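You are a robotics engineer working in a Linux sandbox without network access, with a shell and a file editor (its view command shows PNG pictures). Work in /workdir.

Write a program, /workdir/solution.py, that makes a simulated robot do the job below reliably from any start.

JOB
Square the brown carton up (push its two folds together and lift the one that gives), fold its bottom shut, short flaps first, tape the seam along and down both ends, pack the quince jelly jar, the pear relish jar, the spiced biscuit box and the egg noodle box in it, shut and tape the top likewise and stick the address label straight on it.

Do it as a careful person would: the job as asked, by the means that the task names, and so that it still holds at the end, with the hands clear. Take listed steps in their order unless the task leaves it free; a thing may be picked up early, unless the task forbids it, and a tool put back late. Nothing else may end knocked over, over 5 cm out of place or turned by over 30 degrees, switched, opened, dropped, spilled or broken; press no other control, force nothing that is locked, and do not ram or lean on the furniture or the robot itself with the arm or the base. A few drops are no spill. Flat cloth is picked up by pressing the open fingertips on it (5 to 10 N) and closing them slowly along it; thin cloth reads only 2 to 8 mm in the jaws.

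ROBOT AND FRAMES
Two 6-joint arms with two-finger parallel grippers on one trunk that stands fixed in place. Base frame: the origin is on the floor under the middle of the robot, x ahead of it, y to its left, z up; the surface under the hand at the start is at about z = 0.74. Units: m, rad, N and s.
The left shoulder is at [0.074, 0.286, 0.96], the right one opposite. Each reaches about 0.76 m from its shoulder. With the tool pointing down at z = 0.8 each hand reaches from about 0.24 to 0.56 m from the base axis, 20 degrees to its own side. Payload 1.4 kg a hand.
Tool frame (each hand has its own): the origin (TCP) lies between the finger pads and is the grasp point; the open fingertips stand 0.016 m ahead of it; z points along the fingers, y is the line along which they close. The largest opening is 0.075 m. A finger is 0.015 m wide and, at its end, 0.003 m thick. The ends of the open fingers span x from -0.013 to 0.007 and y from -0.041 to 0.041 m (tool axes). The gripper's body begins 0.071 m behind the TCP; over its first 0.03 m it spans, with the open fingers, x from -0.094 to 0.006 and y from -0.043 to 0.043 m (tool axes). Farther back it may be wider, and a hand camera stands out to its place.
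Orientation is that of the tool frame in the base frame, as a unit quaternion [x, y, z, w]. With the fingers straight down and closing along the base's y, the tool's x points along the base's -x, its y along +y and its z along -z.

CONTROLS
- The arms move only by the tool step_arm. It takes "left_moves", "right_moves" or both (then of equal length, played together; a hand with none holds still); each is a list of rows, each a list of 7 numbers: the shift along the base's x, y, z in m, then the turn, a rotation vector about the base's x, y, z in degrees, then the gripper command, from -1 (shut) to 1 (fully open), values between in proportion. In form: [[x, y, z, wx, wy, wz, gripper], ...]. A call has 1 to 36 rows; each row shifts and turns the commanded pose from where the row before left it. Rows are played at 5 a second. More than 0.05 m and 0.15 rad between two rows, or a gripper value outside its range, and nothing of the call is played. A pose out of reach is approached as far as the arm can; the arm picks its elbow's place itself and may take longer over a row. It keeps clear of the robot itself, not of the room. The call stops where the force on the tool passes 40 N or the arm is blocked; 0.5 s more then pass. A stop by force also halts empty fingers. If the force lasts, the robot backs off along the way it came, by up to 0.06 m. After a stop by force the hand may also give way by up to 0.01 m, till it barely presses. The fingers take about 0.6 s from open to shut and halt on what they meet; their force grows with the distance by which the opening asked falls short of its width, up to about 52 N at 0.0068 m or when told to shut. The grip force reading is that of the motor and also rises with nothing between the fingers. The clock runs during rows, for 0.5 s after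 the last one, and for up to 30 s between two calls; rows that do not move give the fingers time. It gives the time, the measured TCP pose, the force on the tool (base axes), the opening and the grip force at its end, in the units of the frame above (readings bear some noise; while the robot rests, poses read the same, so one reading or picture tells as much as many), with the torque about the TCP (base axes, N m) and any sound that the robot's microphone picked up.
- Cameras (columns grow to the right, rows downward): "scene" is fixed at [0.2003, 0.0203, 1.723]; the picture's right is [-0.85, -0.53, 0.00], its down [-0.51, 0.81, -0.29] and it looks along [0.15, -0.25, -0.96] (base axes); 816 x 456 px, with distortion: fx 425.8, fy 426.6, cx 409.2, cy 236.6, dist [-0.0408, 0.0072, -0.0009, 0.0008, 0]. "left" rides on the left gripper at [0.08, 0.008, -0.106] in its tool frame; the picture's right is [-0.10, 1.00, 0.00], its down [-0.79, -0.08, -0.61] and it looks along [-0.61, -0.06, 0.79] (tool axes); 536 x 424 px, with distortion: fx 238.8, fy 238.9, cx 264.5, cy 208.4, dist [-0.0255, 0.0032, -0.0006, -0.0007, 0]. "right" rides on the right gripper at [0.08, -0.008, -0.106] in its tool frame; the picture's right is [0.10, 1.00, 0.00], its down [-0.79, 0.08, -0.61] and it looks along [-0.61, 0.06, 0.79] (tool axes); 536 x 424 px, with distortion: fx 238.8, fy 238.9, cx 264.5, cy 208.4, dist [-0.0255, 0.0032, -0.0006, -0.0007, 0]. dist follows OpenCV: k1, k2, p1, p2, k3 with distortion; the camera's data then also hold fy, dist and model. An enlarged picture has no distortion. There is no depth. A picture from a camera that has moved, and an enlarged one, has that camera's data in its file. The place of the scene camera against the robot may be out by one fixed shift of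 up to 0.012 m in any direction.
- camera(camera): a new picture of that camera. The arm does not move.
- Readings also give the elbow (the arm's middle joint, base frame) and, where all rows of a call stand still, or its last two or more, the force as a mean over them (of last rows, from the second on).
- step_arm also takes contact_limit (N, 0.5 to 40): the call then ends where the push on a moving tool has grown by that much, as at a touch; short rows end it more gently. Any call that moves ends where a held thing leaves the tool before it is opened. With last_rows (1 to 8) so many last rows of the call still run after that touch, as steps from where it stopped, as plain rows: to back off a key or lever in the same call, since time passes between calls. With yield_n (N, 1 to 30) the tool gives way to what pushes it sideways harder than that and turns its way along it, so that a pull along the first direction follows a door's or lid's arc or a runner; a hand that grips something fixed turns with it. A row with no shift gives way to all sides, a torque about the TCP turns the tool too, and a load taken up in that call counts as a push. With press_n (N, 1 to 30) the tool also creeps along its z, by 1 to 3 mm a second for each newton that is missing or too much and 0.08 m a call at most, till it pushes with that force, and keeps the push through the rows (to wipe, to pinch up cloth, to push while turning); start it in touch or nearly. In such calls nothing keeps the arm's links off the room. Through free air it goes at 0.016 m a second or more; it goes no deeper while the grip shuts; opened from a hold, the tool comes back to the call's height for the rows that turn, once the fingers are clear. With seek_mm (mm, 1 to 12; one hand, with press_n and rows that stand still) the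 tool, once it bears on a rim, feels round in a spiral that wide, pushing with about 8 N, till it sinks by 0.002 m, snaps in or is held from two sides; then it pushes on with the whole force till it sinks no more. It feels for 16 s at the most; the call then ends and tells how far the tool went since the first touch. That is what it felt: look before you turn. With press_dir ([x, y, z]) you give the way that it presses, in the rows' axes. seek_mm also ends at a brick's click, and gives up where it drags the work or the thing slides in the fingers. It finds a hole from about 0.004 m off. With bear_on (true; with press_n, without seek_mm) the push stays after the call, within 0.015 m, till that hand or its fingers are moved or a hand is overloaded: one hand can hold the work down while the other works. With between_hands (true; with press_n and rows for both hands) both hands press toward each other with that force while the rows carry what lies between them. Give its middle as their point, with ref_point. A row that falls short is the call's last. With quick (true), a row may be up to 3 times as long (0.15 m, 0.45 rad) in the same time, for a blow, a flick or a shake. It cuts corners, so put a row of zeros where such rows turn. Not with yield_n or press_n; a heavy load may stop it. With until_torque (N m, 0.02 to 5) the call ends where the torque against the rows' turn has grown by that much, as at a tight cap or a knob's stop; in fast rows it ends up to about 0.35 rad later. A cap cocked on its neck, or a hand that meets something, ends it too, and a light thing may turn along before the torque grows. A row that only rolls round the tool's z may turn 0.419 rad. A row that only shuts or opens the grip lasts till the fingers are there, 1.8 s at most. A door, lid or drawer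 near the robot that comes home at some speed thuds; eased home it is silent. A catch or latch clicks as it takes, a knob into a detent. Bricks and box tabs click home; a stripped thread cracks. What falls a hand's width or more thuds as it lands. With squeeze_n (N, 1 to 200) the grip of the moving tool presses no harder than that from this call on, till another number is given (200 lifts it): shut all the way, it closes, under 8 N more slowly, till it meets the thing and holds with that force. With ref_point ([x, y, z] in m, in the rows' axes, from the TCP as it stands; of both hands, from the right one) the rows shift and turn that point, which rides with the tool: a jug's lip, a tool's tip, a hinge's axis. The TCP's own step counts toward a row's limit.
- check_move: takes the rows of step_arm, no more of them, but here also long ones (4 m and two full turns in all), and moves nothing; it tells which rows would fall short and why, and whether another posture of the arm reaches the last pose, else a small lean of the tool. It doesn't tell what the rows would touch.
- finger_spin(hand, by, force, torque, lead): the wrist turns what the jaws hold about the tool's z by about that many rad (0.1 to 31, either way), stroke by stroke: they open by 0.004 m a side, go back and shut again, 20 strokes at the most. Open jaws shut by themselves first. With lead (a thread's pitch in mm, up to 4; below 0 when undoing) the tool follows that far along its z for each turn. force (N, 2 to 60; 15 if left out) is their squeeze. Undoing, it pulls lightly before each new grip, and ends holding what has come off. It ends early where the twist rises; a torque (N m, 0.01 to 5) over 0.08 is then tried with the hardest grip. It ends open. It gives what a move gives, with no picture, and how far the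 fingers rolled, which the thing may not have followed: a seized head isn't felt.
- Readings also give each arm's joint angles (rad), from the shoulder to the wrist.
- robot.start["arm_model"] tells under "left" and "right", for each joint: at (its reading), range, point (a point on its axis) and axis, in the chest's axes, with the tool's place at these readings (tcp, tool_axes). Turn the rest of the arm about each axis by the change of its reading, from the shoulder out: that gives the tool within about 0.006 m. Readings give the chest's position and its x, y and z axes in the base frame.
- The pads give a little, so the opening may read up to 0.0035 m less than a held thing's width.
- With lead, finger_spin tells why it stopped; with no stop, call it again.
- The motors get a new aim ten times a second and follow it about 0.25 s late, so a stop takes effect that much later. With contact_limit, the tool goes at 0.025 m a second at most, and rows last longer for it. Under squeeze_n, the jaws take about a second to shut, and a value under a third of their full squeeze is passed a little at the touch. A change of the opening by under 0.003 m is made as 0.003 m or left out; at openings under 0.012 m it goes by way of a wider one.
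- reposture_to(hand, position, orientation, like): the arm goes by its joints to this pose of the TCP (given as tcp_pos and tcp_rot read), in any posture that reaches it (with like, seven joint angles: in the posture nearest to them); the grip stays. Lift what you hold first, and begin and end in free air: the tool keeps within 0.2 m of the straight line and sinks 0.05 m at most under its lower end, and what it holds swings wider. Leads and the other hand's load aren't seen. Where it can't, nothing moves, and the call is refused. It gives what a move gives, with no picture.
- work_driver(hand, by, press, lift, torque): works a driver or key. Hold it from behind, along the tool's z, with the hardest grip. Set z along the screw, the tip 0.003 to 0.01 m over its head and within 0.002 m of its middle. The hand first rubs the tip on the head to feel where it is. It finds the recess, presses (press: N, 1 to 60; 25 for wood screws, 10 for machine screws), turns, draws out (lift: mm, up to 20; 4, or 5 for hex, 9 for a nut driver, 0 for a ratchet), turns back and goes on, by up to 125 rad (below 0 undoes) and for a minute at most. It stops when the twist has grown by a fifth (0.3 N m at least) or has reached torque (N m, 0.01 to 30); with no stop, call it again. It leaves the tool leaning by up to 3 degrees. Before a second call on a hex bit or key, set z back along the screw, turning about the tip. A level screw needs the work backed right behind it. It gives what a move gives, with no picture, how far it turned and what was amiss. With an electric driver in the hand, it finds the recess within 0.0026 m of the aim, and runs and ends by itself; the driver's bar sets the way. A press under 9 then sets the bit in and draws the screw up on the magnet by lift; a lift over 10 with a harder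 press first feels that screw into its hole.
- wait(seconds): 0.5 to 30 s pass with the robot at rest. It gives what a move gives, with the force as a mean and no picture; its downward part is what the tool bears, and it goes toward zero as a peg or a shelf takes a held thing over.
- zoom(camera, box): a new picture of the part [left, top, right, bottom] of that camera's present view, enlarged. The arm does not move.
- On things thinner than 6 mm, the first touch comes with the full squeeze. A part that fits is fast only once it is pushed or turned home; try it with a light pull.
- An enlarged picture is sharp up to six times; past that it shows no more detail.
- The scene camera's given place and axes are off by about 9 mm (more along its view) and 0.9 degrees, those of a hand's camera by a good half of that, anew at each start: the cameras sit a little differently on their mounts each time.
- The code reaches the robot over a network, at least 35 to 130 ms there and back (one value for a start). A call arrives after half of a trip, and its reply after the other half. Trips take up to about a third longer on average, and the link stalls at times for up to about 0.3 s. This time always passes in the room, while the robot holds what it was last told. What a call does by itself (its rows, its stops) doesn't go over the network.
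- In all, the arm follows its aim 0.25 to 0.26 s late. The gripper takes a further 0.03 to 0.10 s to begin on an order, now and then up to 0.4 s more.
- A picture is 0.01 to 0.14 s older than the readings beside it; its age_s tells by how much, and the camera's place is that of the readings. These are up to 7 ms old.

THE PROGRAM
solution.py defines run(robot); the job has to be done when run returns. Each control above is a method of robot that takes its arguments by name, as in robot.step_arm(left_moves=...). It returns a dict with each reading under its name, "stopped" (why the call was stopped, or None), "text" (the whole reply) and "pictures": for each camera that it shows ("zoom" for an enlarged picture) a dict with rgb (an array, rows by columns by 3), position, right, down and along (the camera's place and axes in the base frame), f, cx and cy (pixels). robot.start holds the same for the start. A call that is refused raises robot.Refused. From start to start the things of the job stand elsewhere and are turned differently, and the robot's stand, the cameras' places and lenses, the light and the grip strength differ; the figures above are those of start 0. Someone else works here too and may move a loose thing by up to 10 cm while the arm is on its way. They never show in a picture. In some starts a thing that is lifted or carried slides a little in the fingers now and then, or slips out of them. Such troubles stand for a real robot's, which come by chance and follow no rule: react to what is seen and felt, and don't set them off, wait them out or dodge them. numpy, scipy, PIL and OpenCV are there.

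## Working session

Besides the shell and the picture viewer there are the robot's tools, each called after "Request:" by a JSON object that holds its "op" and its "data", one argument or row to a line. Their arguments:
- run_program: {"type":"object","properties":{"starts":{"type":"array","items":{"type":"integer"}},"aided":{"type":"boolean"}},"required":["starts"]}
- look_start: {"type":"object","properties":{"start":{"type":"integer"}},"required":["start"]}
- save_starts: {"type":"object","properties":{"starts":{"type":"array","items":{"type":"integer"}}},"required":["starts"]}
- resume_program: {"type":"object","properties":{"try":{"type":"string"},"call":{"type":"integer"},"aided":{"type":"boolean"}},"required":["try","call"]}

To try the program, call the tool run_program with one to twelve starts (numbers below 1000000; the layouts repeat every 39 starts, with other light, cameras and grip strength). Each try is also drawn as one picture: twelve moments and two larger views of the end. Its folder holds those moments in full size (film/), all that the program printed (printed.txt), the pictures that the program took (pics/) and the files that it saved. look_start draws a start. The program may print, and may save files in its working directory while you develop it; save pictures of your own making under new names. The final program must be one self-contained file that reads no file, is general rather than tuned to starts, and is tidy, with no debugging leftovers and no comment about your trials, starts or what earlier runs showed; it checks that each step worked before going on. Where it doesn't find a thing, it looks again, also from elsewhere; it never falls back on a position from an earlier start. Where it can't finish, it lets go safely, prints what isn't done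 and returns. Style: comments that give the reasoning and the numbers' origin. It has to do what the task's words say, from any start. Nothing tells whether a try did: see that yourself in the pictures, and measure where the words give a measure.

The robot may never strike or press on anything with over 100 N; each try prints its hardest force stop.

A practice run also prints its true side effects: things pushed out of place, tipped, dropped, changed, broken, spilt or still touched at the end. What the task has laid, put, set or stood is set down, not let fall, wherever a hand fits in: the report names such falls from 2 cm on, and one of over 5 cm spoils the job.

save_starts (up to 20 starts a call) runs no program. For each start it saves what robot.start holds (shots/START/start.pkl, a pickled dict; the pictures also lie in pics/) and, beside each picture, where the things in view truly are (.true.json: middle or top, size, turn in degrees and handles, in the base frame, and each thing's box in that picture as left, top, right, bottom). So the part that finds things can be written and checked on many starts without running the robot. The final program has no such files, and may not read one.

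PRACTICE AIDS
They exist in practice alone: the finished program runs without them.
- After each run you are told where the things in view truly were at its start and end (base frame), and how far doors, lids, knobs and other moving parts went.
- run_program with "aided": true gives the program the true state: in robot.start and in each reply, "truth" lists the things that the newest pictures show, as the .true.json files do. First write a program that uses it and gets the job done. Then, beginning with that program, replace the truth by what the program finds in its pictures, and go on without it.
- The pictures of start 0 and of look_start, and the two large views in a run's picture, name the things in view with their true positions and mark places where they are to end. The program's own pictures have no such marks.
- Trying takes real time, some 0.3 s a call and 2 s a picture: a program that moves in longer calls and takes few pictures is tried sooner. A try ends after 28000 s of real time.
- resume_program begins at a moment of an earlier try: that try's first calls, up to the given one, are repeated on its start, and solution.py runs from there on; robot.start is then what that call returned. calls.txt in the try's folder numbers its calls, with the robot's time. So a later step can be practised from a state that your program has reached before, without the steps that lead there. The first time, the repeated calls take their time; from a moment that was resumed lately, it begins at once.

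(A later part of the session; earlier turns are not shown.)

```bash
cd /workdir; cat src/e_sight.py src/f_things.py
```

```text
# ---------------------------------------------------------------- seeing
# Every thing has a model of boxes and cans. It is first sought by its colour in a map of the
# table, and its edges are then fitted to those in the pictures of any or all of the cameras.

def tints(rgb):
    """ln(red / green), ln(blue / green) and ln(green); shade changes little but the last."""
    red, green, blue = np.moveaxis(np.log(rgb.astype(np.float32) + 8), -1, 0)
    return np.stack([red - green, blue - green, green], -1)


# Ranges of the three tints, wide enough for sun, shade and the cameras' colour casts.
PAINTS = {
    "table": ((-0.3, 0.07), (-0.45, -0.07), (3.2, 5.6)),
    "tan": ((0.09, 0.75), (-0.95, -0.2), (3.0, 9)),
    "jar": ((0.05, 9), (-9, -0.65), (0, 9)),
    "red": ((0.85, 9), (-9, 0.1), (0, 9)),
    "card": ((-0.02, 0.2), (-0.28, 0.1), (4.4, 9)),
    "lid": ((-0.04, 0.7), (-9, 0.04), (2.5, 9)),
    "teal": ((-9, -0.35), (-0.55, 0.2), (2.4, 9)),
    "purple": ((0.2, 9), (0.3, 9), (0, 9)),
    "blue": ((-1.2, -0.02), (0.08, 9), (2.9, 9)),
    "orange": ((0.04, 1.2), (-9, -0.12), (3.0, 9)),
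    "white": ((-0.08, 0.16), (-0.18, 0.15), (5.0, 9)),
    "black": ((-0.2, 0.3), (-0.3, 0.3), (0, 4.65)),
}


def painted(colours, paint):
    """How surely (0 to 1) tints are of a paint."""
    if paint == "not table":
        return 1 - painted(colours, "table")
    low, high = np.array(PAINTS[paint], np.float32).T
    inside = np.minimum(colours - low, high - colours) / np.float32([0.05, 0.08, 0.3])
    return np.clip(0.5 + inside, 0, 1).prod(-1)


def colours_at(view, pixels):
    return tints(cv2.remap(view.rgb, pixels.astype(np.float32), None, cv2.INTER_LINEAR, borderMode=cv2.BORDER_REPLICATE))


def visible(view, points, others=()):
    """Which points are in the picture and hidden neither by an arm nor by the shapes others."""
    pixels = view.project(points)
    shown = ((pixels > 2) & (pixels < np.subtract(view.size, 3))).all(1)
    away = points[shown] - view.pose.p
    depth = np.linalg.norm(away, axis=1)
    rays = away / depth[:, None]
    to_balls = view.blockers[:, :3] - view.pose.p
    along = rays @ to_balls.T
    free = ~((along > 0) & (along < depth[:, None])
             & ((to_balls ** 2).sum(1) - along ** 2 < view.blockers[:, 3] ** 2)).any(1)
    for shape in others:
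        free &= shape.cast(view.pose.p, rays)[0] > depth - 0.006
    shown[shown] = free & (rays @ view.pose.R[:, 2] > 0.3)
    return shown


CELL = 0.005
MAP = np.stack(np.meshgrid(np.arange(0.1, 0.95, CELL), np.arange(-0.95, 0.55, CELL), indexing="ij"), -1)


def colour_map(views, paints, height):
    """For each cell of the map, at a height, the share of the views that show one of the paints."""
    points = np.dstack([MAP, np.full(MAP.shape[:2], height)])
    total, count = np.zeros(MAP.shape[:2]), np.full(MAP.shape[:2], 0.3)
    for view in views:
        shown = visible(view, points[::2, ::2].reshape(-1, 3)).reshape(points[::2, ::2].shape[:2])
        shown = np.kron(shown, np.ones((2, 2)))[:len(MAP), :MAP.shape[1]] * (1 if view.arm else 2)
        colours = colours_at(view, view.project(points))
        total += shown * np.max([painted(colours, paint) for paint in paints], 0)
        count += shown
    return (total / count).astype(np.float32)


def patches(shares, size, yaws, near=None, reach=9, count=4):
    """The (x, y, yaw) at which a rectangle best covers a patch of a map and nothing around it."""
    cells = np.arange(-int(norm(size) / 2 / CELL) - 5, int(norm(size) / 2 / CELL) + 6) * CELL
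    grid = np.stack(np.meshgrid(cells, cells, indexing="ij"), -1)
    scores = []
    for yaw in yaws:
        beyond = (np.abs(grid @ rot(Z, yaw)[:2, :2]) - np.divide(size, 2)).max(-1)
        inside, ring = beyond < 0, (beyond > 0.004) & (beyond < 0.022)
        scores.append(cv2.filter2D(shares, -1, inside / inside.sum() - 0.7 * ring / ring.sum()))
    scores, found = np.array(scores), []
    if near is not None:
        scores[:, np.linalg.norm(MAP - near[:2], axis=-1) > reach] = -9
    for _ in range(count):
        k, i, j = np.unravel_index(scores.argmax(), scores.shape)
        if scores[k, i, j] > 0.15:
            found.append(vec(*MAP[i, j], yaws[k]))
        scores[:, np.linalg.norm(MAP - MAP[i, j], axis=-1) < min(0.04, 0.8 * min(size))] = -9
    return found


def border(shares, width, nearest, farthest):
    """The (x, y, yaw) of the line, about along y, behind which the shares rise the most, and by how much."""
    grid = np.stack(np.meshgrid(np.arange(-0.08, 0.081, CELL), np.arange(-width / 2, width / 2, CELL), indexing="ij"), -1)
    found = []
    for yaw in np.arange(-6, 6.1, 0.5):
        behind = grid @ vec(cos(yaw), sin(yaw))
        kernel = np.clip(behind / CELL, -1, 1) * (np.abs(behind) < 0.02)
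        rise = cv2.filter2D(shares, -1, 2 * kernel / np.abs(kernel).sum(), borderType=cv2.BORDER_CONSTANT)
        rise[(MAP[..., 0] < nearest) | (MAP[..., 0] > farthest)] = 0
        found.append(((*MAP.reshape(-1, 2)[rise.argmax()], yaw), rise.max()))
    return max(found, key=lambda f: f[1])


class Outline:
    """The edges of a model that one view can show, and the picture's edges across each of them."""

    STEP = 0.0005

    def __init__(self, view, shapes, others, spacing):
        self.view, eye = view, view.pose.p
        edges = [shape.edges(eye, spacing) for shape in shapes]
        self.shares = [shares for shares, _ in edges]
        points, along = self.place(shapes), np.vstack([along for _, along in edges])
        depth = np.linalg.norm(points - eye, axis=1)
        side = np.cross((points - eye) / depth[:, None], along)
        length = np.linalg.norm(side, axis=1)
        side /= length[:, None] + 1e-9
        # A ray on either side of an edge tells if it is an outline, a crease, or hidden.
        hits = []
        for sign in (-1, 1):
            rays = (points + 0.0005 * sign * side - eye) / depth[:, None]
            depths, normals = map(np.array, zip(*(shape.cast(eye, rays) for shape in shapes)))
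            first, each = depths.argmin(0), np.arange(len(rays))
            hits.append((depths[first, each] - depth, normals[first, each], first))
        (gap_a, normal_a, part_a), (gap_b, normal_b, part_b) = hits
        paints = np.array([shape.paint or "" for shape in shapes])
        smooth = ((np.maximum(gap_a, gap_b) < 0.007) & ((normal_a * normal_b).sum(1) > 0.9)
                  & (paints[part_a] == paints[part_b]))
        paints = paints[np.where(gap_a < gap_b, part_a, part_b)]
        self.kept = ((np.abs(np.minimum(gap_a, gap_b)) < 0.007) & ~smooth & (length > 0.25) & (paints != "")
                     & visible(view, points, others))
        rim = np.maximum(gap_a, gap_b) > 1
        self.side = (side * np.where(gap_a < gap_b, 1, -1)[:, None])[self.kept]
        self.points, self.along, self.paints, self.rim = (a[self.kept] for a in (points, along, paints, rim))
        self.weights = np.where(rim, 1, 0.5)[self.kept] * length[self.kept]
        self.pixel = float(np.median(depth)) / view.f

    def place(self, shapes):
        return np.vstack([shape.pose @ (shares * shape.half) for shape, shares in zip(shapes, self.shares)])

    def profiles(self, reach, blur):
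        """For each point, how well an edge of the picture fits at each offset across the outline."""
        view, count = self.view, round(reach / self.STEP)
        pixels = view.project(self.points)
        across = (view.project(self.points + self.STEP * self.side) - pixels)[:, None] * np.arange(-count, count + 1)[:, None]
        colours = np.mean([colours_at(view, view.project(self.points + slide * self.along)[:, None] + across)
                           for slide in (-0.002, -0.0007, 0.0007, 0.002)], 0)
        half = max(1, round(self.pixel / self.STEP))
        change = np.roll(colours, half, 1) - np.roll(colours, -half, 1)
        strength = cv2.blur((change ** 2 * np.float32([3, 3, 1])).sum(-1), (half | 1, 1))
        peaks = (strength >= np.roll(strength, 1, 1)) & (strength > np.roll(strength, -1, 1))
        peaks[:, :half + 1] = peaks[:, -half - 1:] = False
        own = np.zeros(strength.shape, np.float32)
        for paint in set(self.paints):
            own[self.paints == paint] = painted(colours[self.paints == paint], paint)
        inner, outer = np.roll(own, 2 * half + 1, 1), np.roll(own, -2 * half - 1, 1)
        fitting = peaks * strength / (strength + 0.02) * (0.15 + 0.85 * inner) * (1 - 0.35 * outer * self.rim[:, None])
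        width = math.hypot(blur, 0.6 * self.pixel) / self.STEP
        bell = np.exp(-0.5 * (np.arange(-int(3 * width), int(3 * width) + 1) / width) ** 2)
        spread = fitting * 0
        for offset, height in enumerate(bell, -int(3 * width)):
            spread = np.maximum(spread, height * np.roll(fitting, offset, 1))
        return spread


class Fit:
    """The values at which model(values), a list of shapes, best fits the views' edges.

    spread is how far each value may be from the guess. quality is the share of the model's
    visible edges that were found, and doubt how far each value could still be out."""

    def __init__(self, model, guess, spread, views, others=(), spacing=0.008):
        guess, spread = np.array(guess, float), np.array(spread, float)
        self.values, self.quality, self.doubt = guess, 0.0, spread
        chance = np.random.default_rng(0)
        for share, blur in ((1, 0.003), (0.35, 0.0016), (0.12, 0.0009)):
            shapes = model(self.values)
            self.outlines = [o for o in (Outline(view, shapes, others, spacing) for view in views) if len(o.points) > 5]
            if not self.outlines:
                return
            nudged = [model(self.values + 0.01 * step) for step in np.diag(spread)]
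            slopes = np.vstack([np.transpose([((o.place(n)[o.kept] - o.points) * o.side).sum(1) / 0.01 for n in nudged])
                                for o in self.outlines])
            reach = min(0.07, 0.007 + 2.2 * share * np.linalg.norm(slopes, axis=1).max())
            profiles = np.vstack([o.profiles(reach, blur) for o in self.outlines])
            weights = np.concatenate([o.weights / math.sqrt(1 + o.pixel / 0.001) for o in self.outlines])
            length, weights = weights.sum() * spacing, weights / weights.sum()
            rows, so_far = np.arange(len(profiles)), (self.values - guess) / spread

            def found(steps):
                columns = np.rint(steps @ slopes.T / Outline.STEP).astype(int) + profiles.shape[1] // 2
                return profiles[rows, np.clip(columns, 0, profiles.shape[1] - 1)]

            # Random search, narrowing on the best few; a slight pull keeps unseen values at the guess.
            steps = chance.normal(size=(int(2500 * share), len(guess))) * share
            steps[0] = 0
            for scale in share * 0.6 * 0.68 ** np.arange(9):
                scores = found(steps) @ weights - 0.003 * ((steps + so_far) ** 2).sum(1)
                best = steps[np.argsort(-scores)[:12]]
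                jitter = chance.normal(size=(30, 12, len(guess))) * (chance.random((30, 12, len(guess))) < 0.55)
                steps = np.vstack([best, *(best + scale * jitter)])
            self.values = self.values + best[0] * spread
        support = found(best[:1])[0] * weights
        self.quality = float(support.sum())
        # Each 3 cm of edge that was found counts as one measurement good to 1.5 mm.
        knowledge = (slopes.T * support) @ slopes * length / 0.03 / 0.0015 ** 2
        self.doubt = spread * np.sqrt(np.diag(np.linalg.inv(knowledge + np.eye(len(guess)))))


# ---------------------------------------------------------------- the things on the table
# Sizes are measured in calibrated pictures. Each thing's frame lies under its middle.

def level(x, y, yaw, z=0.0):
    return Pose((x, y, z), rot(Z, yaw))


def moved(pose, shapes):
    copies = [copy.copy(shape) for shape in shapes]
    for shape in copies:
        shape.pose = pose @ shape.pose
    return copies


def block(size, paint, x=0.0, y=0.0, z=0.0):
    return Box(Pose((x, y, z + size[2] / 2)), size, paint)


def can(radius, height, paint, x=0.0, y=0.0, z=0.0):
    return Can(Pose((x, y, z + height / 2)), radius, height, paint)


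class Thing:
    """A rigid thing standing on a level. It looks the same after a turn by period.

    patch tells how to seek it in a colour map: paints, height, size and the patch's middle."""

    def __init__(self, name, parts, patch, floor=BOARD, period=180, weight=0.0, middle=(0, 0, 0.03)):
        self.name, self.parts, self.patch, self.floor, self.period = name, parts, patch, floor, period
        self.weight, self.middle = weight, vec(*middle)
        self.pose = None

    @property
    def balls(self):
        return np.vstack([part.balls() for part in self.parts if part.half.min() > 0.002])

    @property
    def shapes(self):
        return [] if self.pose is None else moved(self.pose, self.parts)

    @property
    def place(self):
        return vec(*self.pose.p[:2], heading(self.pose.R[:, 0]))

    def model(self, values):
        return moved(level(*values, self.floor), self.parts)

    def fit(self, views, guess, others=(), spread=(0.012, 0.012, 8)):
        return Fit(self.model, guess, spread, views, others, spacing=max(0.005, max(self.patch[2]) / 30))

    def seek(self, views, others=(), near=None, reach=9):
        """The best fit among the places where its colours are, or None."""
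        paints, height, size, *offset = self.patch
        yaws = np.arange(0, 180, 10) if self.period else [0]
        shares = colour_map(views, paints, self.floor + height)
        cells = np.column_stack([MAP.reshape(-1, 2), np.tile((self.floor + height / 2, 0), (shares.size, 1))])
        for shape in others:
            shares[shape.gaps(cells).reshape(shares.shape) < -0.001] = 0
        fits = []
        for x, y, yaw in patches(shares, size, yaws, near, reach):
            for turned in range(0, max(self.period, 1), 180):
                at = level(x, y, yaw + turned) @ -vec(*(offset or (0, 0)), 0)
                fits.append(self.fit(views, (*at[:2], yaw + turned), others))
        fits = [fit for fit in fits if all(shape.gaps(vec(*fit.values[:2], self.floor + height / 2, 0)[None]) > -0.002
                                           for shape in others)]
        return max(fits, key=lambda fit: fit.quality, default=None)

    def put(self, fit):
        """Of the turns that look alike, it keeps the one nearest to what it had."""
        x, y, yaw = fit.values
        before = yaw if self.pose is None else self.place[2]
        self.pose = level(x, y, before + wrap(yaw - before, self.period) if self.period else 0, self.floor)


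def jar():
    return Thing("a jar", [can(0.0245, 0.052, "jar"), can(0.0232, 0.0095, "lid", z=0.0585)],
                 (("jar", "red"), 0.047, (0.045, 0.045)), period=0, weight=1.6)


def packet(name, size, paint):
    return Thing(name, [block(size, paint)], ((paint,), size[2] - 0.011, size[:2]), weight=0.8)


def slab(name, size):
    return Thing(name, [block(size, "tan")], (("not table",), size[2], size[:2]), floor=TABLE)


# The tape gun lies on its side; x runs along its handle toward the roller.
ROLLER = vec(0.1425, -0.052, 0.029)
HUB = (0.03, 0.01)
GUN = [block((0.12, 0.024, 0.028), "blue", -0.094, -0.0175, 0.015), can(0.0535, 0.047, "orange", *HUB, 0.005),
       can(0.036, 0.002, "blue", *HUB, 0.052), can(0.01, 0.051, "black", *ROLLER[:2], 0.003),
       block((0.05, 0.04, 0.047), None, 0.12, -0.018, 0.005)]

# The label lies on its feeder and overhangs it toward -x.
LABEL = vec(0.114, 0.076, 0.0002)
FEEDER = [block((0.1065, 0.118, 0.073), "black", 0.031), block(LABEL, "white", z=0.0745)]

# The instruction card is a tent of two sheets, with its origin under the middle of its front edge.
CARD = [Box(Pose((0.0965 + 0.048 * side, 0, 0.1325), rot(Y, -20 * side)), (0.003, 0.44, 0.282)) for side in (-1, 1)]

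# The carton: half its length and half its width between the creases, and its walls' height.
LONG, WIDE, DEEP = 0.095, 0.0675, 0.101
SHEET, FLAP = 0.0035, 0.0685
SIDES = "left", "right", "near", "far"


class Carton:
    """Its pose lies in the middle of the rim that is worked on, with x along the long walls to
    the right and z out of that end. skew (degrees) shifts the far wall to the right. folds are
    that end's flap angles, from 0 (open) to 90 (shut); floored says that the other end is shut."""

    def __init__(self, pose, skew=0.0, floored=False):
        self.pose, self.skew, self.floored = pose, skew, floored
        self.folds = dict.fromkeys(SIDES, 0.0)

    def but(self, **changes):
        """A copy with other flap angles (by side), pose, skew or floored."""
        other = copy.copy(self)
        other.folds = {side: changes.pop(side, angle) for side, angle in self.folds.items()}
        other.__dict__.update(changes)
        return other

    @property
    def across(self):
        """The direction of the short walls in its own axes."""
        return vec(sin(self.skew), cos(self.skew), 0)

    def flap(self, side, angle=None):
        """A flap's frame: on its crease, with y out of its outer face and z along it."""
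        angle = self.folds[side] if angle is None else angle
        sign = 1 if side in ("right", "far") else -1
        if side in ("left", "right"):
            # The short flaps are creased lower by the sheet's thickness, to lie under the long ones.
            middle, out = sign * LONG * X - 0.004 * Z, sign * cross(self.across, Z)
        else:
            middle, out = sign * WIDE * self.across, sign * Y
        along, out_now = Z * cos(angle) - out * sin(angle), out * cos(angle) + Z * sin(angle)
        return self.pose @ Pose(middle + out * SHEET / 2, np.column_stack([cross(out_now, along), out_now, along]))

    def leaf(self, side, angle=None):
        width = 2 * (WIDE if side in ("left", "right") else LONG) - 0.005
        return Box(self.flap(side, angle) @ Pose(FLAP / 2 * Z), (width, SHEET, FLAP), "tan")

    @property
    def walls(self):
        """The walls with what is at the other end: open flaps or the floor."""
        shapes = []
        for side in SIDES:
            crease = self.flap(side, 0)
            width, height = (2 * WIDE, DEEP - 0.008) if side in ("left", "right") else (2 * LONG, DEEP)
            shapes.append(Box(crease @ Pose(-height / 2 * Z), (width, SHEET, height), "tan"))
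            if not self.floored:
                shapes.append(Box(crease @ Pose(-(height + FLAP / 2) * Z), (width - 0.005, SHEET, FLAP), "tan"))
        if self.floored:
            shapes.append(Box(self.pose @ Pose((0.002 - DEEP) * Z), (2 * LONG + SHEET, 2 * WIDE + SHEET, 0.008), "tan"))
        return shapes

    def without(self, *sides):
        return self.walls + [self.leaf(side) for side in SIDES if side not in sides]

    @property
    def shapes(self):
        return self.without()

    @property
    def lying(self):
        return self.pose.R[2, 2] < 0.5

    @property
    def lowest(self):
        return min(shape.corners()[:, 2].min() for shape in self.walls)

    def resting(self, skew=None):
        """A copy set on the table; if it lies, another skew leaves the lower wall in its place."""
        other = self.but(skew=self.skew if skew is None else skew)
        if self.lying:
            other.pose = other.pose + (self.flap("near").p - other.flap("near").p)
        other.pose = other.pose + (TABLE - other.lowest) * Z
        return other

    def varied(self, x, y, yaw, skew, *folds):
        """A copy shifted, turned about the upright, skewed and folded by so much more."""
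        pose = self.pose.turned(rot(Z, yaw), self.pose @ (-DEEP / 2 * Z)) + (x, y, 0)
        other = self.but(pose=pose, **{side: self.folds[side] + more for side, more in zip(SIDES, folds)})
        return other.resting(self.skew + skew)
```

```bash
cd /workdir; cat src/g_shop.py src/h_square.py
```

```text
# ---------------------------------------------------------------- the robot at its table

def lean(azimuth, tilt, roll=0):
    """Tool axes that point tilt degrees off straight down toward an azimuth; unrolled, the camera is behind."""
    ahead = rot(Z, azimuth) @ X
    return axes(ahead * sin(tilt) - Z * cos(tilt), x=-ahead * cos(tilt) - Z * sin(tilt)) @ rot(Z, -roll)


def at_point(point, R, at):
    """The pose with axes R that brings its point at to a point of the room."""
    return Pose(point - R @ at, R)


def foremost(R, direction, width=0.0):
    """The point of the fingers' ends (tool axes) that leads when they go in a direction."""
    corners = np.array([[x, y * (width / 2 + 0.003), TIP[2]] for x in (-0.008, 0.006) for y in (1, -1)])
    ahead = corners @ R.T @ direction
    return corners[ahead > ahead.max() - 0.0005].mean(0)


def bearing(arm, point):
    return heading(point - vec(0.06, -0.3 * arm.side, 0))


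def steps(start, end, step):
    """Values after start up to end, at most step apart."""
    return np.linspace(start, end, 2 + int(abs(end - start) / step))[1:]


SEEN = 0.3  # share of its edges from which a thing counts as found; chance fits stay below it


class Shop:
    """The robot and what it knows of the things before it."""

    def __init__(self, robot):
        self.rig = Rig(robot)
        self.left, self.right = self.rig.arms
        self.goods = [packet("the biscuit box", (0.075, 0.048, 0.056), "teal"),
                      packet("the noodle box", (0.06, 0.044, 0.066), "purple"), jar(), jar()]
        self.feeder = Thing("the label feeder", FEEDER, (("white",), 0.075, LABEL[:2]), period=360)
        self.gun = Thing("the tape gun", GUN, (("blue",), 0.045, (0.12, 0.035), -0.094, -0.0175), period=360,
                         weight=5.4, middle=(0.005, 0, 0.029))
        self.card = Thing("the card", CARD, None)
        self.board = slab("the parts board", (0.21, 0.33, 0.008))
        self.gun_board = slab("the tape gun's board", (0.15, 0.33, 0.008))
        self.things = [*self.goods, self.feeder, self.gun, self.card, self.board, self.gun_board]
        self.carton = self.edge = self.gun_home = self.gun_rest = None

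    def room(self, *without):
        """The shapes of all things but the carton and those named."""
        return [shape for thing in self.things if thing not in without for shape in thing.shapes]

    def all(self, *without):
        return self.room(*without) + (self.carton.shapes if self.carton else [])

    def mate(self, arm):
        """Balls round the other arm."""
        other = self.left if arm is self.right else self.right
        return np.vstack(arm_balls(other, other.goal))

    # ---- moving

    def rank(self, arm, options, boxes=None, mate=True):
        """The score and key of the option (key, stations) that leaves the joints and the hand the most room.

        A station is a pose, the jaws' opening, and the boxes that the fingertips may touch in it.
        The score is 1 or more where there is room enough, and below 0 where the hand would brush something."""
        boxes = [CHEST, *(self.room() if boxes is None else boxes)]
        others = self.mate(arm) if mate is True else None if mate is False else mate
        reached = []
        for key, stations in options:
            postures = [inverse(arm.side, pose) for pose, *_ in stations]
            reached.append((min(map(arm.room, postures)), key, stations, postures))
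        best = -0.6, None
        for room, key, stations, postures in sorted(reached, key=lambda r: -r[0]):
            score = 1.0 + min(room, 0.4) if room > 0.15 else 1.15 * room / 0.15
            for q, (_, width, *touched) in zip(postures, stations):
                if room < 0 or score <= best[0]:
                    break
                gap = clearance(arm, q, boxes, others, width, [TABLE_TOP, *touched])
                score = min(score, 1.0 + 10 * (gap - 0.012) if gap > 0.012 else gap / 0.012)
            else:
                best = max(best, (score, key), key=lambda b: b[0])
        return best

    def choose(self, arm, options, boxes=None, mate=True):
        self.score, key = self.rank(arm, options, boxes, mate)
        if key is None:
            raise Trouble(f"the {arm.name} hand has no room to work")
        return key

    def go(self, arm, goal, grip=None, boxes=None):
        """Take a hand through free air to a pose or to joint angles; grip is set on the way."""
        end = arm.solve(goal) if isinstance(goal, Pose) else goal
        arm.check_aim()
        grip0, arm.grip = arm.grip, max(arm.grip, grip or 0)
        way = find_way(arm, arm.goal, end, [TABLE_TOP, CHEST, *(self.all() if boxes is None else boxes)], self.mate(arm))
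        arm.grip = grip0
        path = [q for a, b in zip(way, way[1:]) for q in joint_line(arm.side, a, b) + [b]]
        if not self.rig.play({arm: path}, grips=None if grip is None else {arm: grip}):
            raise Trouble(f"the {arm.name} arm was stopped on its way")

    def park(self, arm):
        self.go(arm, PARKED + arm.offset)

    def face(self, arm, point, distance=0.2, turned=0):
        """Point a free hand at a place, which its camera then sees above the fingers."""
        options = []
        for azimuth in range(-40, 41, 20):
            for tilt in (15, 30, 45, 60):
                R = lean(bearing(arm, point) + turned + azimuth, tilt)
                options += [(pose, [(pose, arm.grip)]) for pose in (at_point(point, R @ rot(Z, a), distance * Z) for a in (-90, 0, 90))]
        self.go(arm, self.choose(arm, options, self.all()))

    # ---- looking

    def glance(self, point, radius):
        """Pictures of a place by each camera that has it in view; the scene's is enlarged."""
        views = []
        for arm in (None, *self.rig.arms):
            lens = self.rig.preview(arm)
            middle, depth = lens.project(point), (point - lens.pose.p) @ lens.pose.R[:, 2]
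            half = radius * lens.f / max(depth, 0.05)
            if depth > 0.03 and (np.abs(middle - np.divide(lens.size, 2)) < np.divide(lens.size, 2) + half / 2).all():
                box = np.r_[np.maximum(middle - half, 0), np.minimum(middle + half, lens.size)]
                if arm is None or depth < 0.6:
                    views.append(self.rig.look(arm, None if arm else box))
        return views

    def viewpoints(self, point, arms):
        """Pictures of a place as the cameras stand, and then more and more by the free arms."""
        views = self.glance(point, 0.2)
        yield views
        for turned in (0, -45, 45):
            for arm in arms:
                try:
                    self.face(arm, point, 0.24, turned)
                except Trouble:
                    continue
                views = views + self.glance(point, 0.2)
                yield views

    def survey(self):
        """Calibrate, and find the table's front edge and all that stands on it."""
        views = calibrate(self.rig)
        table = colour_map(views, ("table",), TABLE)
        self.edge = level(*border(table, 1.2, 0.1, 0.5)[0], TABLE)
        # The card stands beyond the boards, which are 0.33 m deep.
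        line, rise = border(colour_map(views, ("card",), TABLE) - table, 0.42, self.front(0) + 0.3, self.front(0) + 0.6)
        self.card.pose = level(*line, TABLE) if rise > 0.25 else None
        flat = Thing("the carton", [block((0.325, 0.238, 0.009), "tan")], (("tan",), 0.009, (0.325, 0.238)), TABLE)
        # Where a thing is not found in the pictures so far, the hands look over the table part by part.
        places = [(arm, vec(x, y, TABLE)) for x in (0.42, 0.6)
                  for arm, y in ((self.right, -0.55), (self.left, 0.1), (self.right, -0.2))]
        for thing in (self.feeder, self.gun, *self.goods, self.board, self.gun_board, flat):
            on_it = {self.board: [self.feeder, *self.goods], self.gun_board: [self.gun]}.get(thing)
            near = (np.mean([each.pose.p for each in on_it], 0), 0.08) if on_it else ()
            near = (self.feeder.pose.p, 0.33) if thing in self.goods else near
            while not (fit := thing.seek(views, self.room(), *near)) or fit.quality < SEEN:
                if not places:
                    raise Trouble(f"{thing.name} is not to be seen")
                arm, place = places.pop(0)
                self.face(arm, place, 0.3)
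                views += self.glance(place, 0.25)
            thing.put(fit)
        # Flat, the carton lies on a long wall to the left and a short one to the right, 2 degrees from shut.
        x, y, yaw = flat.place
        pose = level(x, y, wrap(yaw + 90, 180) - 90) @ Pose(-DEEP / 2 * Y, rot(X, 90))
        self.carton = Carton(pose, 88).resting()

    def front(self, y):
        """The x of the table's front edge."""
        return (self.edge.p @ self.edge.R[:, 0] - y * self.edge.R[1, 0]) / self.edge.R[0, 0]

    def find(self, thing, *arms):
        """Look where a thing is now, with the free arms if need be; True if it is where it was."""
        before, others = thing.place, self.all(thing)
        for views in self.viewpoints(thing.pose.p, arms):
            fit = thing.fit(views, before, others)
            if fit.quality < 1.5 * SEEN:
                sought = thing.seek(views, others, before, 0.25)
                fit = sought if sought and sought.quality > fit.quality + 0.05 else fit
            self.fit = fit
            if fit.quality > SEEN and fit.doubt[:2].max() < 0.002:
                thing.put(fit)
                return norm(fit.values[:2] - before[:2]) < 0.015
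        raise Trouble(f"{thing.name} is not to be seen")

    def see_held(self, arm):
        """Look how a thing lies in the jaws, in whose plane it may have slid; False if it is not there."""
        thing, hold = arm.load, arm.hold

        def slid(values):
            return Pose((values[0], 0, values[1]), rot(Y, values[2])) @ hold

        views, arm.held = self.glance(arm.pose @ hold @ thing.middle, 0.2), arm.held[:0]
        for spread in (vec(0.003, 0.003, 3), vec(0.012, 0.01, 12)):
            fit = self.fit = Fit(lambda values: moved(arm.pose @ slid(values), thing.parts), np.zeros(3), spread, views, self.all(), 0.005)
            if fit.quality > 1.3 * SEEN:
                break
        arm.carry(thing, slid(fit.values) if fit.quality > SEEN else hold)
        return fit.quality > SEEN

    def fit_carton(self, views, shift, skew, folds):
        """Fit the carton's place (within about shift), its skew and its flaps (within so many degrees)."""
        spread = [shift, shift, 400 * shift, skew] + [folds.get(side, 0.01) for side in SIDES]
        return Fit(lambda values: self.carton.varied(*values).shapes, np.zeros(8), spread, views, self.room(), 0.01)

    def see_carton(self, *arms, shift=0.008, skew=0.01, **folds):
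        """Look how the carton is now, with the free arms if need be."""
        for views in self.viewpoints(self.carton.pose @ (-0.3 * DEEP * Z), arms):
            fit = self.fit_carton(views, shift, skew, folds)
            for wider in (0.02, 0.035, 0.05):
                if fit.quality < 1.3 * SEEN:
                    other = self.fit_carton(views, wider, 2 * skew, folds)
                    fit = other if other.quality > fit.quality + 0.04 else fit
            if fit.quality > 1.3 * SEEN and fit.doubt[:2].max() < 0.002 and fit.doubt[2:4].max() < 1.5:
                break
        self.fit = fit
        if fit.quality < SEEN:
            raise Trouble("the carton is not to be seen")
        self.carton = self.carton.varied(*fit.values)
        return self.carton

    def carton_moved(self, *arms, **folds):
        """A last look before the carton is touched."""
        before = self.carton.pose
        return norm(self.see_carton(*arms, **folds).pose.p - before.p) > 0.008

    def tell_apart(self, guesses, skew=0.01, **folds):
        """Take the carton to be like the first guess, unless another fits clearly better; returns its number."""
        views, fits = self.glance(self.carton.pose @ (-0.3 * DEEP * Z), 0.22), []
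        for self.carton in guesses:
            fits.append(self.fit_carton(views, 0.008, skew, folds))
        best = int(np.argmax([fit.quality + 0.05 * (fit is fits[0]) for fit in fits]))
        log('APART', [round(fit.quality, 2) for fit in fits])
        self.carton = guesses[best].varied(*fits[best].values)
        return best


# ---------------------------------------------------------------- squaring the carton up
# Flat, the creases hold against more than a hand can push. So the left fold is backed by the
# parts board, the left hand pins the lower layer down, and the right one pushes and lifts.

def lower_wall(carton):
    """The frame on the table under the wall that a lying carton rests on; y points away from the robot."""
    return level(*(carton.flap("near", 0) @ (-DEEP / 2 * Z))[:2], heading(carton.pose.R[:, 0]), TABLE)


def beside_board(shop):
    """Where the lower wall lies with its fold at the board, and room for the left hand before it."""
    edge = shop.board.pose.R[:, 0] * -np.sign(shop.board.pose.R[1, 0])
    wall = level(*(shop.board.pose.p + (0.105 + LONG) * edge)[:2], heading(edge), TABLE)
    wall = wall + wall.R[:, 1] * (max(0.465, shop.front(wall.p[1]) + 0.15) - wall.p[0]) / wall.R[0, 1]
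    if shop.card.pose:
        corners = shop.card.pose.inv() @ (wall @ [(x, DEEP / 2 + FLAP, 0) for x in (-LONG, LONG + 2 * WIDE)])
        wall = wall - wall.R[:, 1] * np.clip(corners[:, 0].max() + 0.012, 0, 0.05)
    return wall


def slide_to_board(shop):
    """Drag the flat carton under a fingertip till its left fold lies along the board."""
    rig, right = shop.rig, shop.right
    for _ in range(7):
        wall, aim = lower_wall(shop.carton), beside_board(shop)
        off = aim.inv() @ wall
        askew = heading(off.R[:, 0])
        if abs(askew) < 6 and off.p[0] < 0.014 and abs(off.p[1]) < 0.015:
            return
        # Held toward the corner that trails, it swings round when the other meets the board.
        spot = vec(-0.03, -0.035 * np.sign(askew), 0.011)
        start, end = wall @ spot, aim @ (spot - 0.012 * X)
        options = []
        for R in (lean(bearing(right, start), tilt, roll) for tilt in (5, 15, 25, 35) for roll in range(-90, 91, 45)):
            options.append((R, [(at_point(point, R, foremost(R, -Z)), 0) for point in (start, end, end + 0.1 * Z)]))
        R = shop.choose(right, options)
        low = foremost(R, -Z)
        shop.go(right, at_point(start + 0.04 * Z, R, low), grip=0)
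        if shop.carton_moved(right):
            continue
        rig.move(right, at_point(start, R, low), step=0.012)
        rig.move(right, right.target, force=-7 * Z, rows=2)
        rig.move(right, at_point(end, R, low), force=-7 * Z + 1.5 * unit(end - start), step=0.008)
        rig.move(right, at_point(aim @ spot, R, low), rows=3)
        rig.move(right, right.target + 0.1 * Z)
        shop.carton = shop.carton.but(pose=aim @ wall.inv() @ shop.carton.pose)
        shop.see_carton(right, shift=0.015)
    raise Trouble("the flat carton does not slide to the board")


def overlap(R, ahead):
    """How far closed fingertips that slide on the table reach over the edge of a sheet when they meet it."""
    face = np.array([[x, y, TIP[2]] for x in np.linspace(-0.008, 0.006, 29) for y in np.linspace(-0.003, 0.003, 13)]) @ R.T
    return (face @ ahead).max() - (face @ ahead)[face[:, 2] < face[:, 2].min() + SHEET].max()


def pin_lower_flap(shop):
    """Press the left fingertips on the lower long flap. While the carton is flat, only the 4 mm
    are free by which it juts out under the short flap, and the fingertips are wedged onto these."""
    rig, left, carton = shop.rig, shop.left, shop.carton
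    wall = lower_wall(carton)
    flat, ahead = carton.skew > 70, wall.R[:, 1]
    edge = wall @ (vec(0.02, -DEEP / 2 - FLAP, 0) if flat else vec(0.035, 0.012 - DEEP / 2 - FLAP, SHEET))
    swept = [shape for skew in (70, 45, 20, 0) for shape in (carton.resting(skew).leaf(side) for side in ("left", "far"))]
    options = []
    for azimuth in range(-60, 11, 10):
        for R in (lean(heading(ahead) + azimuth, tilt, roll) for tilt in range(25, 61, 5) for roll in range(-180, 180, 5 if flat else 30)):
            if 0.002 < overlap(R, ahead) < 0.0036 or not flat:
                low = foremost(R, -Z)
                contact = edge - ahead * ((R @ (foremost(R, ahead) - low)) @ ahead - overlap(R, ahead))
                pose = at_point(contact, R, low)
                options.append(((pose, low), [(pose, 0, *swept), (pose - 0.014 * ahead, 0)]))
    pose, low = shop.choose(left, options)
    shop.go(left, pose - 0.012 * ahead + 0.025 * Z, grip=0)
    if flat:
        rig.move(left, pose - 0.01 * ahead, step=0.008)
        rig.settle(left)
        rig.play({left: left.line(pose + 0.004 * ahead, rows=5)}, {left: [(low, 1.5 * ahead - 1.5 * Z)]})
    else:
        rig.move(left, pose + 0.006 * Z, pose, step=0.008)
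    rig.play({left: [left.goal] * 3}, {left: (low, 3 * ahead - 5 * Z if flat else -8 * Z)})
    return ahead


def push_folds(shop):
    """Push the right fold toward the left one and up, with the pad of a leaning finger."""
    rig, left, right = shop.rig, shop.left, shop.right
    wall, opened = lower_wall(shop.carton), 90 - shop.carton.skew
    along, ahead = wall.R[:, 0], wall.R[:, 1]

    def fold(angle):
        return wall @ vec(LONG + 2 * WIDE * cos(angle) + SHEET * sin(angle), -0.015,
                          SHEET + 2 * WIDE * sin(angle) - SHEET * cos(angle))

    seat = min(0.016, fold(opened)[2] - TABLE - 0.002)  # the pad reaches so far past the fold
    options = []
    for forward_tilt in (0, 10, 20, 30):
        for side_tilt in (20, 28):
            R = rot(along, forward_tilt) @ axes(-Z * cos(side_tilt) - along * sin(side_tilt), x=-ahead)
            pad = vec(0.006 if forward_tilt else 0, np.sign(R[:, 1] @ along) * WIDEST / 2, TIP[2] - seat)
            options.append(((R, pad), [(at_point(fold(angle) + gap * along, R, pad), WIDEST)
                                       for angle, gap in ((opened, 0.012), (45, 0), (96, 0))]))
    R, pad = shop.choose(right, options, shop.room(shop.gun_board), mate=False)
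    shop.go(right, at_point(fold(opened) + 0.012 * along + 0.03 * Z, R, pad), grip=WIDEST)
    rig.move(right, at_point(fold(opened) + 0.012 * along, R, pad), step=0.01)
    rig.settle(right)
    first = 4 if opened < 8 else 1
    rig.play({right: right.line(at_point(fold(opened) - 0.003 * along, R, pad), rows=6)},
             {right: (pad, -first * along - 1.5 * (opened < 8) * Z)})
    shop.see_carton(left, skew=2)
    pin_lower_flap(shop)
    start = right.pose @ pad - fold(opened)
    # The creases yield at about 0.4 N m in all; the board slides at 7.5 N.
    angles = np.r_[opened, opened, opened, steps(opened, 40, 3), steps(max(opened, 40), 96, 5)]
    forces = [(pad, -np.interp(angle, (25, 45, 65, 92), (7, 4.8, 3, 1.8)) * along) for angle in angles]
    rig.play({right: [right.solve(at_point(start + fold(angle), R, pad)) for angle in angles]}, {right: forces})
    rig.robot.wait(seconds=6)  # a crease takes a set only by and by
    shop.note("pushed")
    rig.move(right, *(at_point(start + fold(angle) + gap * along, R, pad) for angle, gap in ((75, 0.01), (60, 0.025), (55, 0.05))),
             step=0.012)
    rig.play({left: left.line(left.pose - 0.014 * ahead + 0.01 * Z, left.pose - 0.014 * ahead + 0.04 * Z, step=0.012),
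              right: right.line(right.target + 0.08 * Z + 0.03 * along)})
    shop.carton = shop.carton.resting(44)


def open_carton(shop):
    """Open the flat carton so far that it can stand; it springs back by some 40 degrees."""
    for _ in range(4):
        if shop.carton.skew > 75:
            slide_to_board(shop)
        push_folds(shop)
        shop.tell_apart([shop.carton.resting(skew) for skew in (40, 25, 55, 70, 85)], skew=6)
        shop.see_carton(shop.right, skew=3)
        if shop.carton.skew < 48:
            break
    if shop.carton.skew > 56:
        raise Trouble("the flat carton does not open")
    shop.park(shop.left)
```

```bash
cd /workdir; cat src/i_flaps.py
```

```text
# ---------------------------------------------------------------- handling the carton by its flaps

TIPPED = 43
SPRUNG = 40  # where a long flap rests that was folded flat and let go
BACK = Pose(-0.045 * Z)  # a hand's way in to a pinch and out of it


def work_place(shop):
    """The frame on the table where the carton stands: between the boards, in both hands' reach."""
    board, x = shop.board.pose, max(0.42, shop.front(-0.18) + 0.095)
    y = board.p[1] + (x - board.p[0]) * board.R[1, 1] / board.R[0, 1]
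    return level(x, np.clip(-0.18, y - 0.33, y - 0.26), -90, TABLE)


def pinches(alongs, slants, depth=0.014):
    """Poses of a hand in a flap's frame: so far along the free edge, the fingers slanting by so much toward +x."""
    return [Pose((along, 0, FLAP - depth), axes(vec(sin(slant), 0, -cos(slant)), y=sign * Y))
            for along in alongs for slant in slants for sign in (1, -1)]


def tipped(carton, angle):
    """A lying carton with its near end raised by an angle, about the far edge that it rests on."""
    edge = carton.pose @ vec(0, 0, -DEEP - (0.002 if carton.floored else FLAP))
    return carton.but(pose=carton.pose.turned(rot(carton.pose.R[:, 0], -angle), vec(*edge[:2], TABLE)))


def take_flap(shop, arm, side, grips, later, tip=0, mate=True):
    """Pinch a flap with the best of the grips; later(carton) lists the states that the hand will follow.

    With tip, the hand comes from so much above, and its lower finger tips the carton up to suit."""
    rig = shop.rig

    def closing(grip, share):
        start, end = (tipped(shop.carton, angle).flap(side) for angle in (share * tip, tip))
        edge = vec(grip.p[0], 0, FLAP)
        return Pose(start @ edge + end.R @ (grip.p - edge + (1 - share) * 0.0004 * tip * Y), end.R @ grip.R)

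    for _ in range(4):
        now, width = shop.carton.without(side), 0.036 + 0.0005 * tip
        states = [(state.flap(side), state.without(side)) for state in later(tipped(shop.carton, tip))]
        grip = shop.choose(arm, [(grip, [(closing(grip, 0), width, *now), (closing(grip, 0) @ BACK, width, *now)]
                                  + [(frame @ grip, 0, *shapes) for frame, shapes in states]) for grip in grips], mate=mate)
        shop.go(arm, closing(grip, 0) @ BACK, grip=width)
        if shop.carton_moved(**{side: 5}):
            continue
        rig.move(arm, closing(grip, 0), step=0.012)
        rig.settle(arm)
        rig.move(arm, *(closing(grip, share) for share in steps(0, 1, 2 / (8 + tip))), grip=0.008)
        rig.move(arm, arm.target, grip=0, rows=4, squeeze_n=25)
        shop.note("pinch")
        if 0.001 < arm.width < 0.006:
            shop.carton = tipped(shop.carton, tip)
            return grip
        let_go(shop, arm)
        shop.see_carton(arm, shift=0.02, **{side: 10})
    raise Trouble(f"the {arm.name} hand does not get hold of the carton's {side} flap")


def let_go(shop, arm):
    shop.rig.move(arm, arm.target, grip=0.025, rows=3)
    shop.rig.move(arm, arm.target @ BACK, step=0.015)


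def swing(shop, arm, side, grip, angle, press=3):
    """Turn a pinched flap about its crease, pressing down so that the light carton stays put."""
    angles = steps(shop.carton.folds[side], angle, 7)
    shop.rig.move(arm, *(shop.carton.flap(side, each) @ grip for each in angles), force=-press * Z)
    shop.carton = shop.carton.but(**{side: angle})


def leaning(carton, angle):
    """A standing carton leaning toward the robot by an angle, about the near edge that it rests on."""
    edge = carton.flap("near").p
    return carton.but(pose=carton.pose.turned(rot(carton.pose.R[:, 0], angle), vec(*edge[:2], TABLE)))


def stand_up(shop, place):
    """Lift the lying carton by its upper flap, and stand it on a place with that flap up."""
    rig, right = shop.rig, shop.right

    def carried(carton, count=3):
        """The wrist cannot point straight down so far out. So it lands the carton leaning, and bends the flap to right it."""
        end = carton.but(pose=place).resting()
        states = [(carton.but(pose=carton.pose.toward(leaning(end, 16).pose, share)), share) for share in steps(0, 1, 1 / count)]
        return ([state.but(pose=state.pose + (TABLE - state.lowest + 0.025 * sin(180 * share) ** 0.5) * Z) for state, share in states]
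                + [leaning(end, angle).but(far=12 - 0.75 * angle) for angle in steps(16, 0, 40 / count)])

    middle = -WIDE * sin(shop.carton.skew)  # over its centre of mass, or it would swing in the jaws
    grip = take_flap(shop, right, "far", pinches([middle], range(-40, 41, 10)), carried, TIPPED)
    states = carried(shop.carton, 16)
    rig.move(right, *(state.flap("far") @ grip for state in states))
    rig.move(right, right.target, force=-1.5 * Z, rows=2)
    shop.carton = states[-1].but(far=0)
    shop.note("stood")
    rig.move(right, right.target + 0.01 * shop.carton.pose.R[:, 1], grip=0.055, rows=8)
    rig.move(right, right.target @ BACK, step=0.012)
    shop.see_carton(shop.left, shift=0.012, skew=4, far=5)


def take_short(shop, side, skews=()):
    """The right hand pinches a short flap toward its near end."""
    sign = 1 if side == "right" else -1
    grips = pinches([0.04 * sign, 0.03 * sign, 0.02 * sign], range(0, -41 * sign, -10 * sign), 0.012)
    placed_at = shop.carton.but(pose=work_place(shop)).resting() if skews else shop.carton
    return take_flap(shop, shop.right, side, grips, lambda carton: [placed_at.but(skew=skew) for skew in skews]
                     + [placed_at.but(skew=0, **{side: angle}) for angle in (28, 56)])


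def draw_to_work(shop, skews):
    """Draw the standing carton onto the work place by its right flap; returns the grip, which is kept."""
    right, grip = shop.right, take_short(shop, "right", skews)
    for _ in range(3):
        start, end = shop.carton, shop.carton.but(pose=work_place(shop)).resting()
        lag = start.flap("right").inv() @ right.target
        shop.rig.move(right, *(start.but(pose=start.pose.toward(end.pose, share)).flap("right") @ lag for share in steps(0, 1, 0.15)), step=0.012)
        shop.carton = end
        off = end.pose.inv() @ shop.see_carton(skew=0.01 if end.floored else 3, right=3).pose
        if norm(off.p) < 0.012 and abs(heading(off.R[:, 0])) < 4:
            break
    return grip


def square_up(shop):
    """Skew the standing carton the other way, till it springs back to square and no farther."""
    rig, left, right = shop.rig, shop.left, shop.right
    skews = (20, 0, -25, -46)
    short = draw_to_work(shop, (*skews, -58))

    def shear(skew):
        states = [shop.carton.but(skew=each) for each in steps(shop.carton.skew, skew, 6)]
        rig.play({left: [left.solve(state.flap("near") @ long) for state in states],
                  right: [right.solve(state.flap("right") @ short) for state in states]})
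        rig.settle(left, right, within=0.003)
        shop.carton = states[-1]

    # The creases yield beyond some 40 degrees, take their set within seconds, and end at 45.
    for seconds in (8, 12, 16, 20):
        long = take_flap(shop, left, "near", pinches((0.06, 0.04, 0.02), range(-70, -39, 5), 0.012),
                         lambda carton: [carton.but(skew=skew) for skew in skews], mate=False)
        back = shop.carton.skew < 0
        shear(45 if back else -45)
        rig.move(right, right.target.turned(rot(Z, 0 if back else 12), right.target.p), rows=3)
        shop.note("over")
        rig.robot.wait(seconds=1 if back else seconds)
        shear(0)
        rig.move(left, left.target, grip=0.04, rows=4)
        rig.move(left, left.target + 0.04 * Z, step=0.015)
        shop.park(left)
        if abs(shop.see_carton(left, skew=5).skew) < 3:
            break
    if abs(shop.carton.skew) > 6:
        raise Trouble("the carton does not stay square")
    shop.grip = short
    return short


def start_fold(shop, side, grip=None):
    """Bend a short flap in between the long ones. Pushed from upright, it would catch on their edges."""
    grip = grip or take_short(shop, side)
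    swing(shop, shop.right, side, grip, 56, 4)
    shop.note("prefold")
    swing(shop, shop.right, side, grip, 26, 2)
    let_go(shop, shop.right)
    shop.see_carton(skew=2, **{side: 10})


def side_pinches(side):
    """The left hand's pinches at the left end of a long flap, from where it can fold it."""
    sign = 1 if side == "far" else -1
    return pinches([-0.082 * sign, -0.075 * sign], [slant * sign for slant in (40, 50, 60, 70, 80)], 0.018)


def on_flap(carton, side, angle, R, at, along, out=0.055, gap=0.0):
    """The pose with axes R whose point at lies on a flap's outer face, so far along and out from its crease."""
    return at_point(carton.flap(side, angle) @ vec(along, SHEET / 2 + gap, out), R, at)


def press_shorts(shop):
    """Push both short flaps flat, one against the other, and leave them under the right hand's two fingers."""
    rig, left, right = shop.rig, shop.left, shop.right
    outer = vec(-0.001, -0.038, TIP[2])

    def by_right(angle, gap=0.0):
        # It stands on the far half, and leaves the near long flap room to pass. On its way the
        # fingertip slips some 4 mm toward the crease, so it is aimed that much beyond its place.
        R = shop.carton.pose.R @ axes(vec(0, sin(24), -cos(24)), x=-Y)
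        return on_flap(shop.carton, "right", angle, R, outer, -0.02, 0.061, gap)

    def by_left(angle, gap=0.0, key=None):
        azimuth, tilt, roll, along = key or chosen
        R = lean(heading(shop.carton.pose.R[:, 0]) + azimuth, tilt, roll)
        return on_flap(shop.carton, "left", angle, R, foremost(R, -shop.carton.flap("left", angle).R[:, 1]), along, 0.045, gap)

    for _ in range(5):
        longs = [shop.carton.leaf(side) for side in ("near", "far")]
        keys = [(azimuth, tilt, roll, along) for azimuth in (-10, 0, 10, 20) for tilt in (40, 50, 60, 70)
                for roll in (-30, 0, 30) for along in (-0.03, -0.015, 0)]
        chosen = shop.choose(left, [(key, [(by_left(angle, gap, key), 0, *longs) for angle, gap in ((25, 0.015), (55, 0), (92, 0))])
                                    for key in keys], mate=arm_balls(right, right.solve(by_right(90)), WIDEST)[0])
        shop.go(right, by_right(shop.carton.folds["right"], 0.015), grip=WIDEST)
        shop.go(left, by_left(shop.carton.folds["left"], 0.015), grip=0)
        if shop.carton_moved(left=5, right=5):
            continue
        paths, forces = {}, {}
        for arm, side, by, at, late in ((left, "left", by_left, TIP, 92), (right, "right", by_right, outer, 72)):
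            rest = shop.carton.folds[side]
            angles = np.interp(steps(-0.2, 1, 0.06), (0, 0.45, 0.8, 1), (rest - 5, 58, late, 92))
            paths[arm] = [arm.solve(by(angle)) for angle in angles]
            forces[arm] = [(at, -np.interp(angle - rest, (0, 30), (0, 2.5)) * shop.carton.flap(side, angle).R[:, 1]) for angle in angles]
        rig.play(paths, forces)
        shop.note("shorts")
        rig.play({right: [right.goal], left: left.line(left.target + 0.02 * Z, rows=3)}, {right: (TIP, -4.5 * Z)})
        rig.move(left, left.target + 0.03 * Z - 0.07 * shop.carton.pose.R[:, 0])
        rig.settle(right)
        shop.carton = shop.carton.but(left=90, right=90)
        # Each finger overlaps its flap by 11 mm; a flap that is 5 degrees short of flat bars the long ones.
        off = shop.see_carton(skew=2, left=10, right=10).pose.inv() @ right.tip
        log('OFF', off.round(4))
        if abs(off[0]) < 0.007 and off[2] < 0.007:
            return
        lift_off_shorts(shop)
    raise Trouble("the short flaps do not go flat")


def lift_off_shorts(shop):
    shop.rig.move(shop.right, shop.right.target + 0.07 * Z, step=0.012)
    shop.carton = shop.carton.but(left=SPRUNG, right=SPRUNG)
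    shop.see_carton(skew=2, left=12, right=12, near=5)


def fold_long(shop, side):
    """Fold a long flap nearly flat by its left end, which the left hand then still holds; None if a short one bars it."""
    left, rest = shop.left, shop.carton.folds[side]
    grip = take_flap(shop, left, side, side_pinches(side), lambda carton: [carton.but(**{side: angle}) for angle in (40, 75)])
    swing(shop, left, side, grip, max(rest, 36))
    shop.note("part")
    if norm(left.pose.p - left.target.p) > 0.012:
        swing(shop, left, side, grip, rest, 0)
        let_go(shop, left)
        return None
    swing(shop, left, side, grip, 75)
    shop.note("folded")
    return grip


def press_longs(shop):
    """Fold both long flaps over the short ones, and leave them under the left hand's two fingers."""
    rig, left, right = shop.rig, shop.left, shop.right
    for _ in range(3):
        if fold_long(shop, "near"):
            break
        lift_off_shorts(shop)
        press_shorts(shop)
    else:
        raise Trouble("the near flap does not fold over the short ones")
    # The right hand changes from the short flaps to the near one, which now holds them down.
    rig.move(right, right.target + 0.05 * Z, step=0.02)
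    R = right.target.R
    rig.move(right, on_flap(shop.carton, "near", 73, R, foremost(R, -Z), -0.05, 0.045) + 0.03 * Z, grip=0)
    rig.move(right, right.target - 0.03 * Z, force=-2 * Z, step=0.01)
    rig.move(left, left.target, grip=0.012, rows=3)
    rig.move(left, left.target @ BACK, step=0.012)
    rig.move(right, on_flap(shop.carton, "near", 90, R, foremost(R, -Z), -0.05, 0.045), force=-8 * Z, rows=4)
    shop.carton = shop.carton.but(near=90)
    shop.see_carton(near=5)
    grip = fold_long(shop, "far") or fold_long(shop, "far")
    if not grip:
        raise Trouble("the far flap does not fold over the short ones")
    swing(shop, left, "far", grip, 45, 1)
    let_go(shop, left)
    shop.see_carton(far=10)
    hold_longs(shop)
    rig.move(right, right.target @ Pose(-0.08 * Z), step=0.02)
    for _ in range(3):
        if longs_shut(shop):
            return
        rig.move(left, left.target + 0.07 * Z, grip=0.04, step=0.012)
        shop.carton = shop.carton.but(near=SPRUNG, far=SPRUNG)
        shop.see_carton(right, near=8, far=8)
        hold_longs(shop)
    raise Trouble("the long flaps do not stay under the left hand")


def longs_shut(shop):
    shut = shop.carton.but(left=90, right=90, near=90, far=90)
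    return shop.tell_apart([shut, shut.but(near=SPRUNG), shut.but(far=SPRUNG), shut.but(near=SPRUNG, far=SPRUNG)]) == 0


def hold_longs(shop):
    """Come down on the long flaps with a finger on each, and follow them till they are flat."""
    rig, left, carton = shop.rig, shop.left, shop.carton

    def hand(R, share):
        near, far = (carton.flap(side, share * 90 + (1 - share) * carton.folds[side]) @ vec(0, SHEET / 2, 0.048) for side in ("near", "far"))
        point = vec(*(near + far)[:2] / 2, max(near[2], far[2])) - 0.045 * carton.pose.R[:, 0]
        return at_point(point, R, vec(0.006, 0, TIP[2])), min(WIDEST, norm((far - near)[:2]) - 0.004)

    R = shop.choose(left, [(R, [(*hand(R, 1), *carton.walls), (hand(R, 0)[0] + 0.035 * Z, WIDEST)])
                           for R in (lean(heading(carton.pose.R[:, 0]), tilt) for tilt in (45, 55, 65, 72))])
    shop.go(left, hand(R, 0)[0] + 0.035 * Z, grip=hand(R, 0)[1] + 0.004 * (carton.folds["near"] > 80))
    rig.settle(left)
    rig.move(left, hand(R, 0)[0], step=0.01)
    rig.move(left, *(hand(R, share)[0] for share in steps(0, 1, 0.12)), grip=hand(R, 1)[1], force=-8 * Z)
    shop.carton = carton.but(near=90, far=90)
    shop.note("held")
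```

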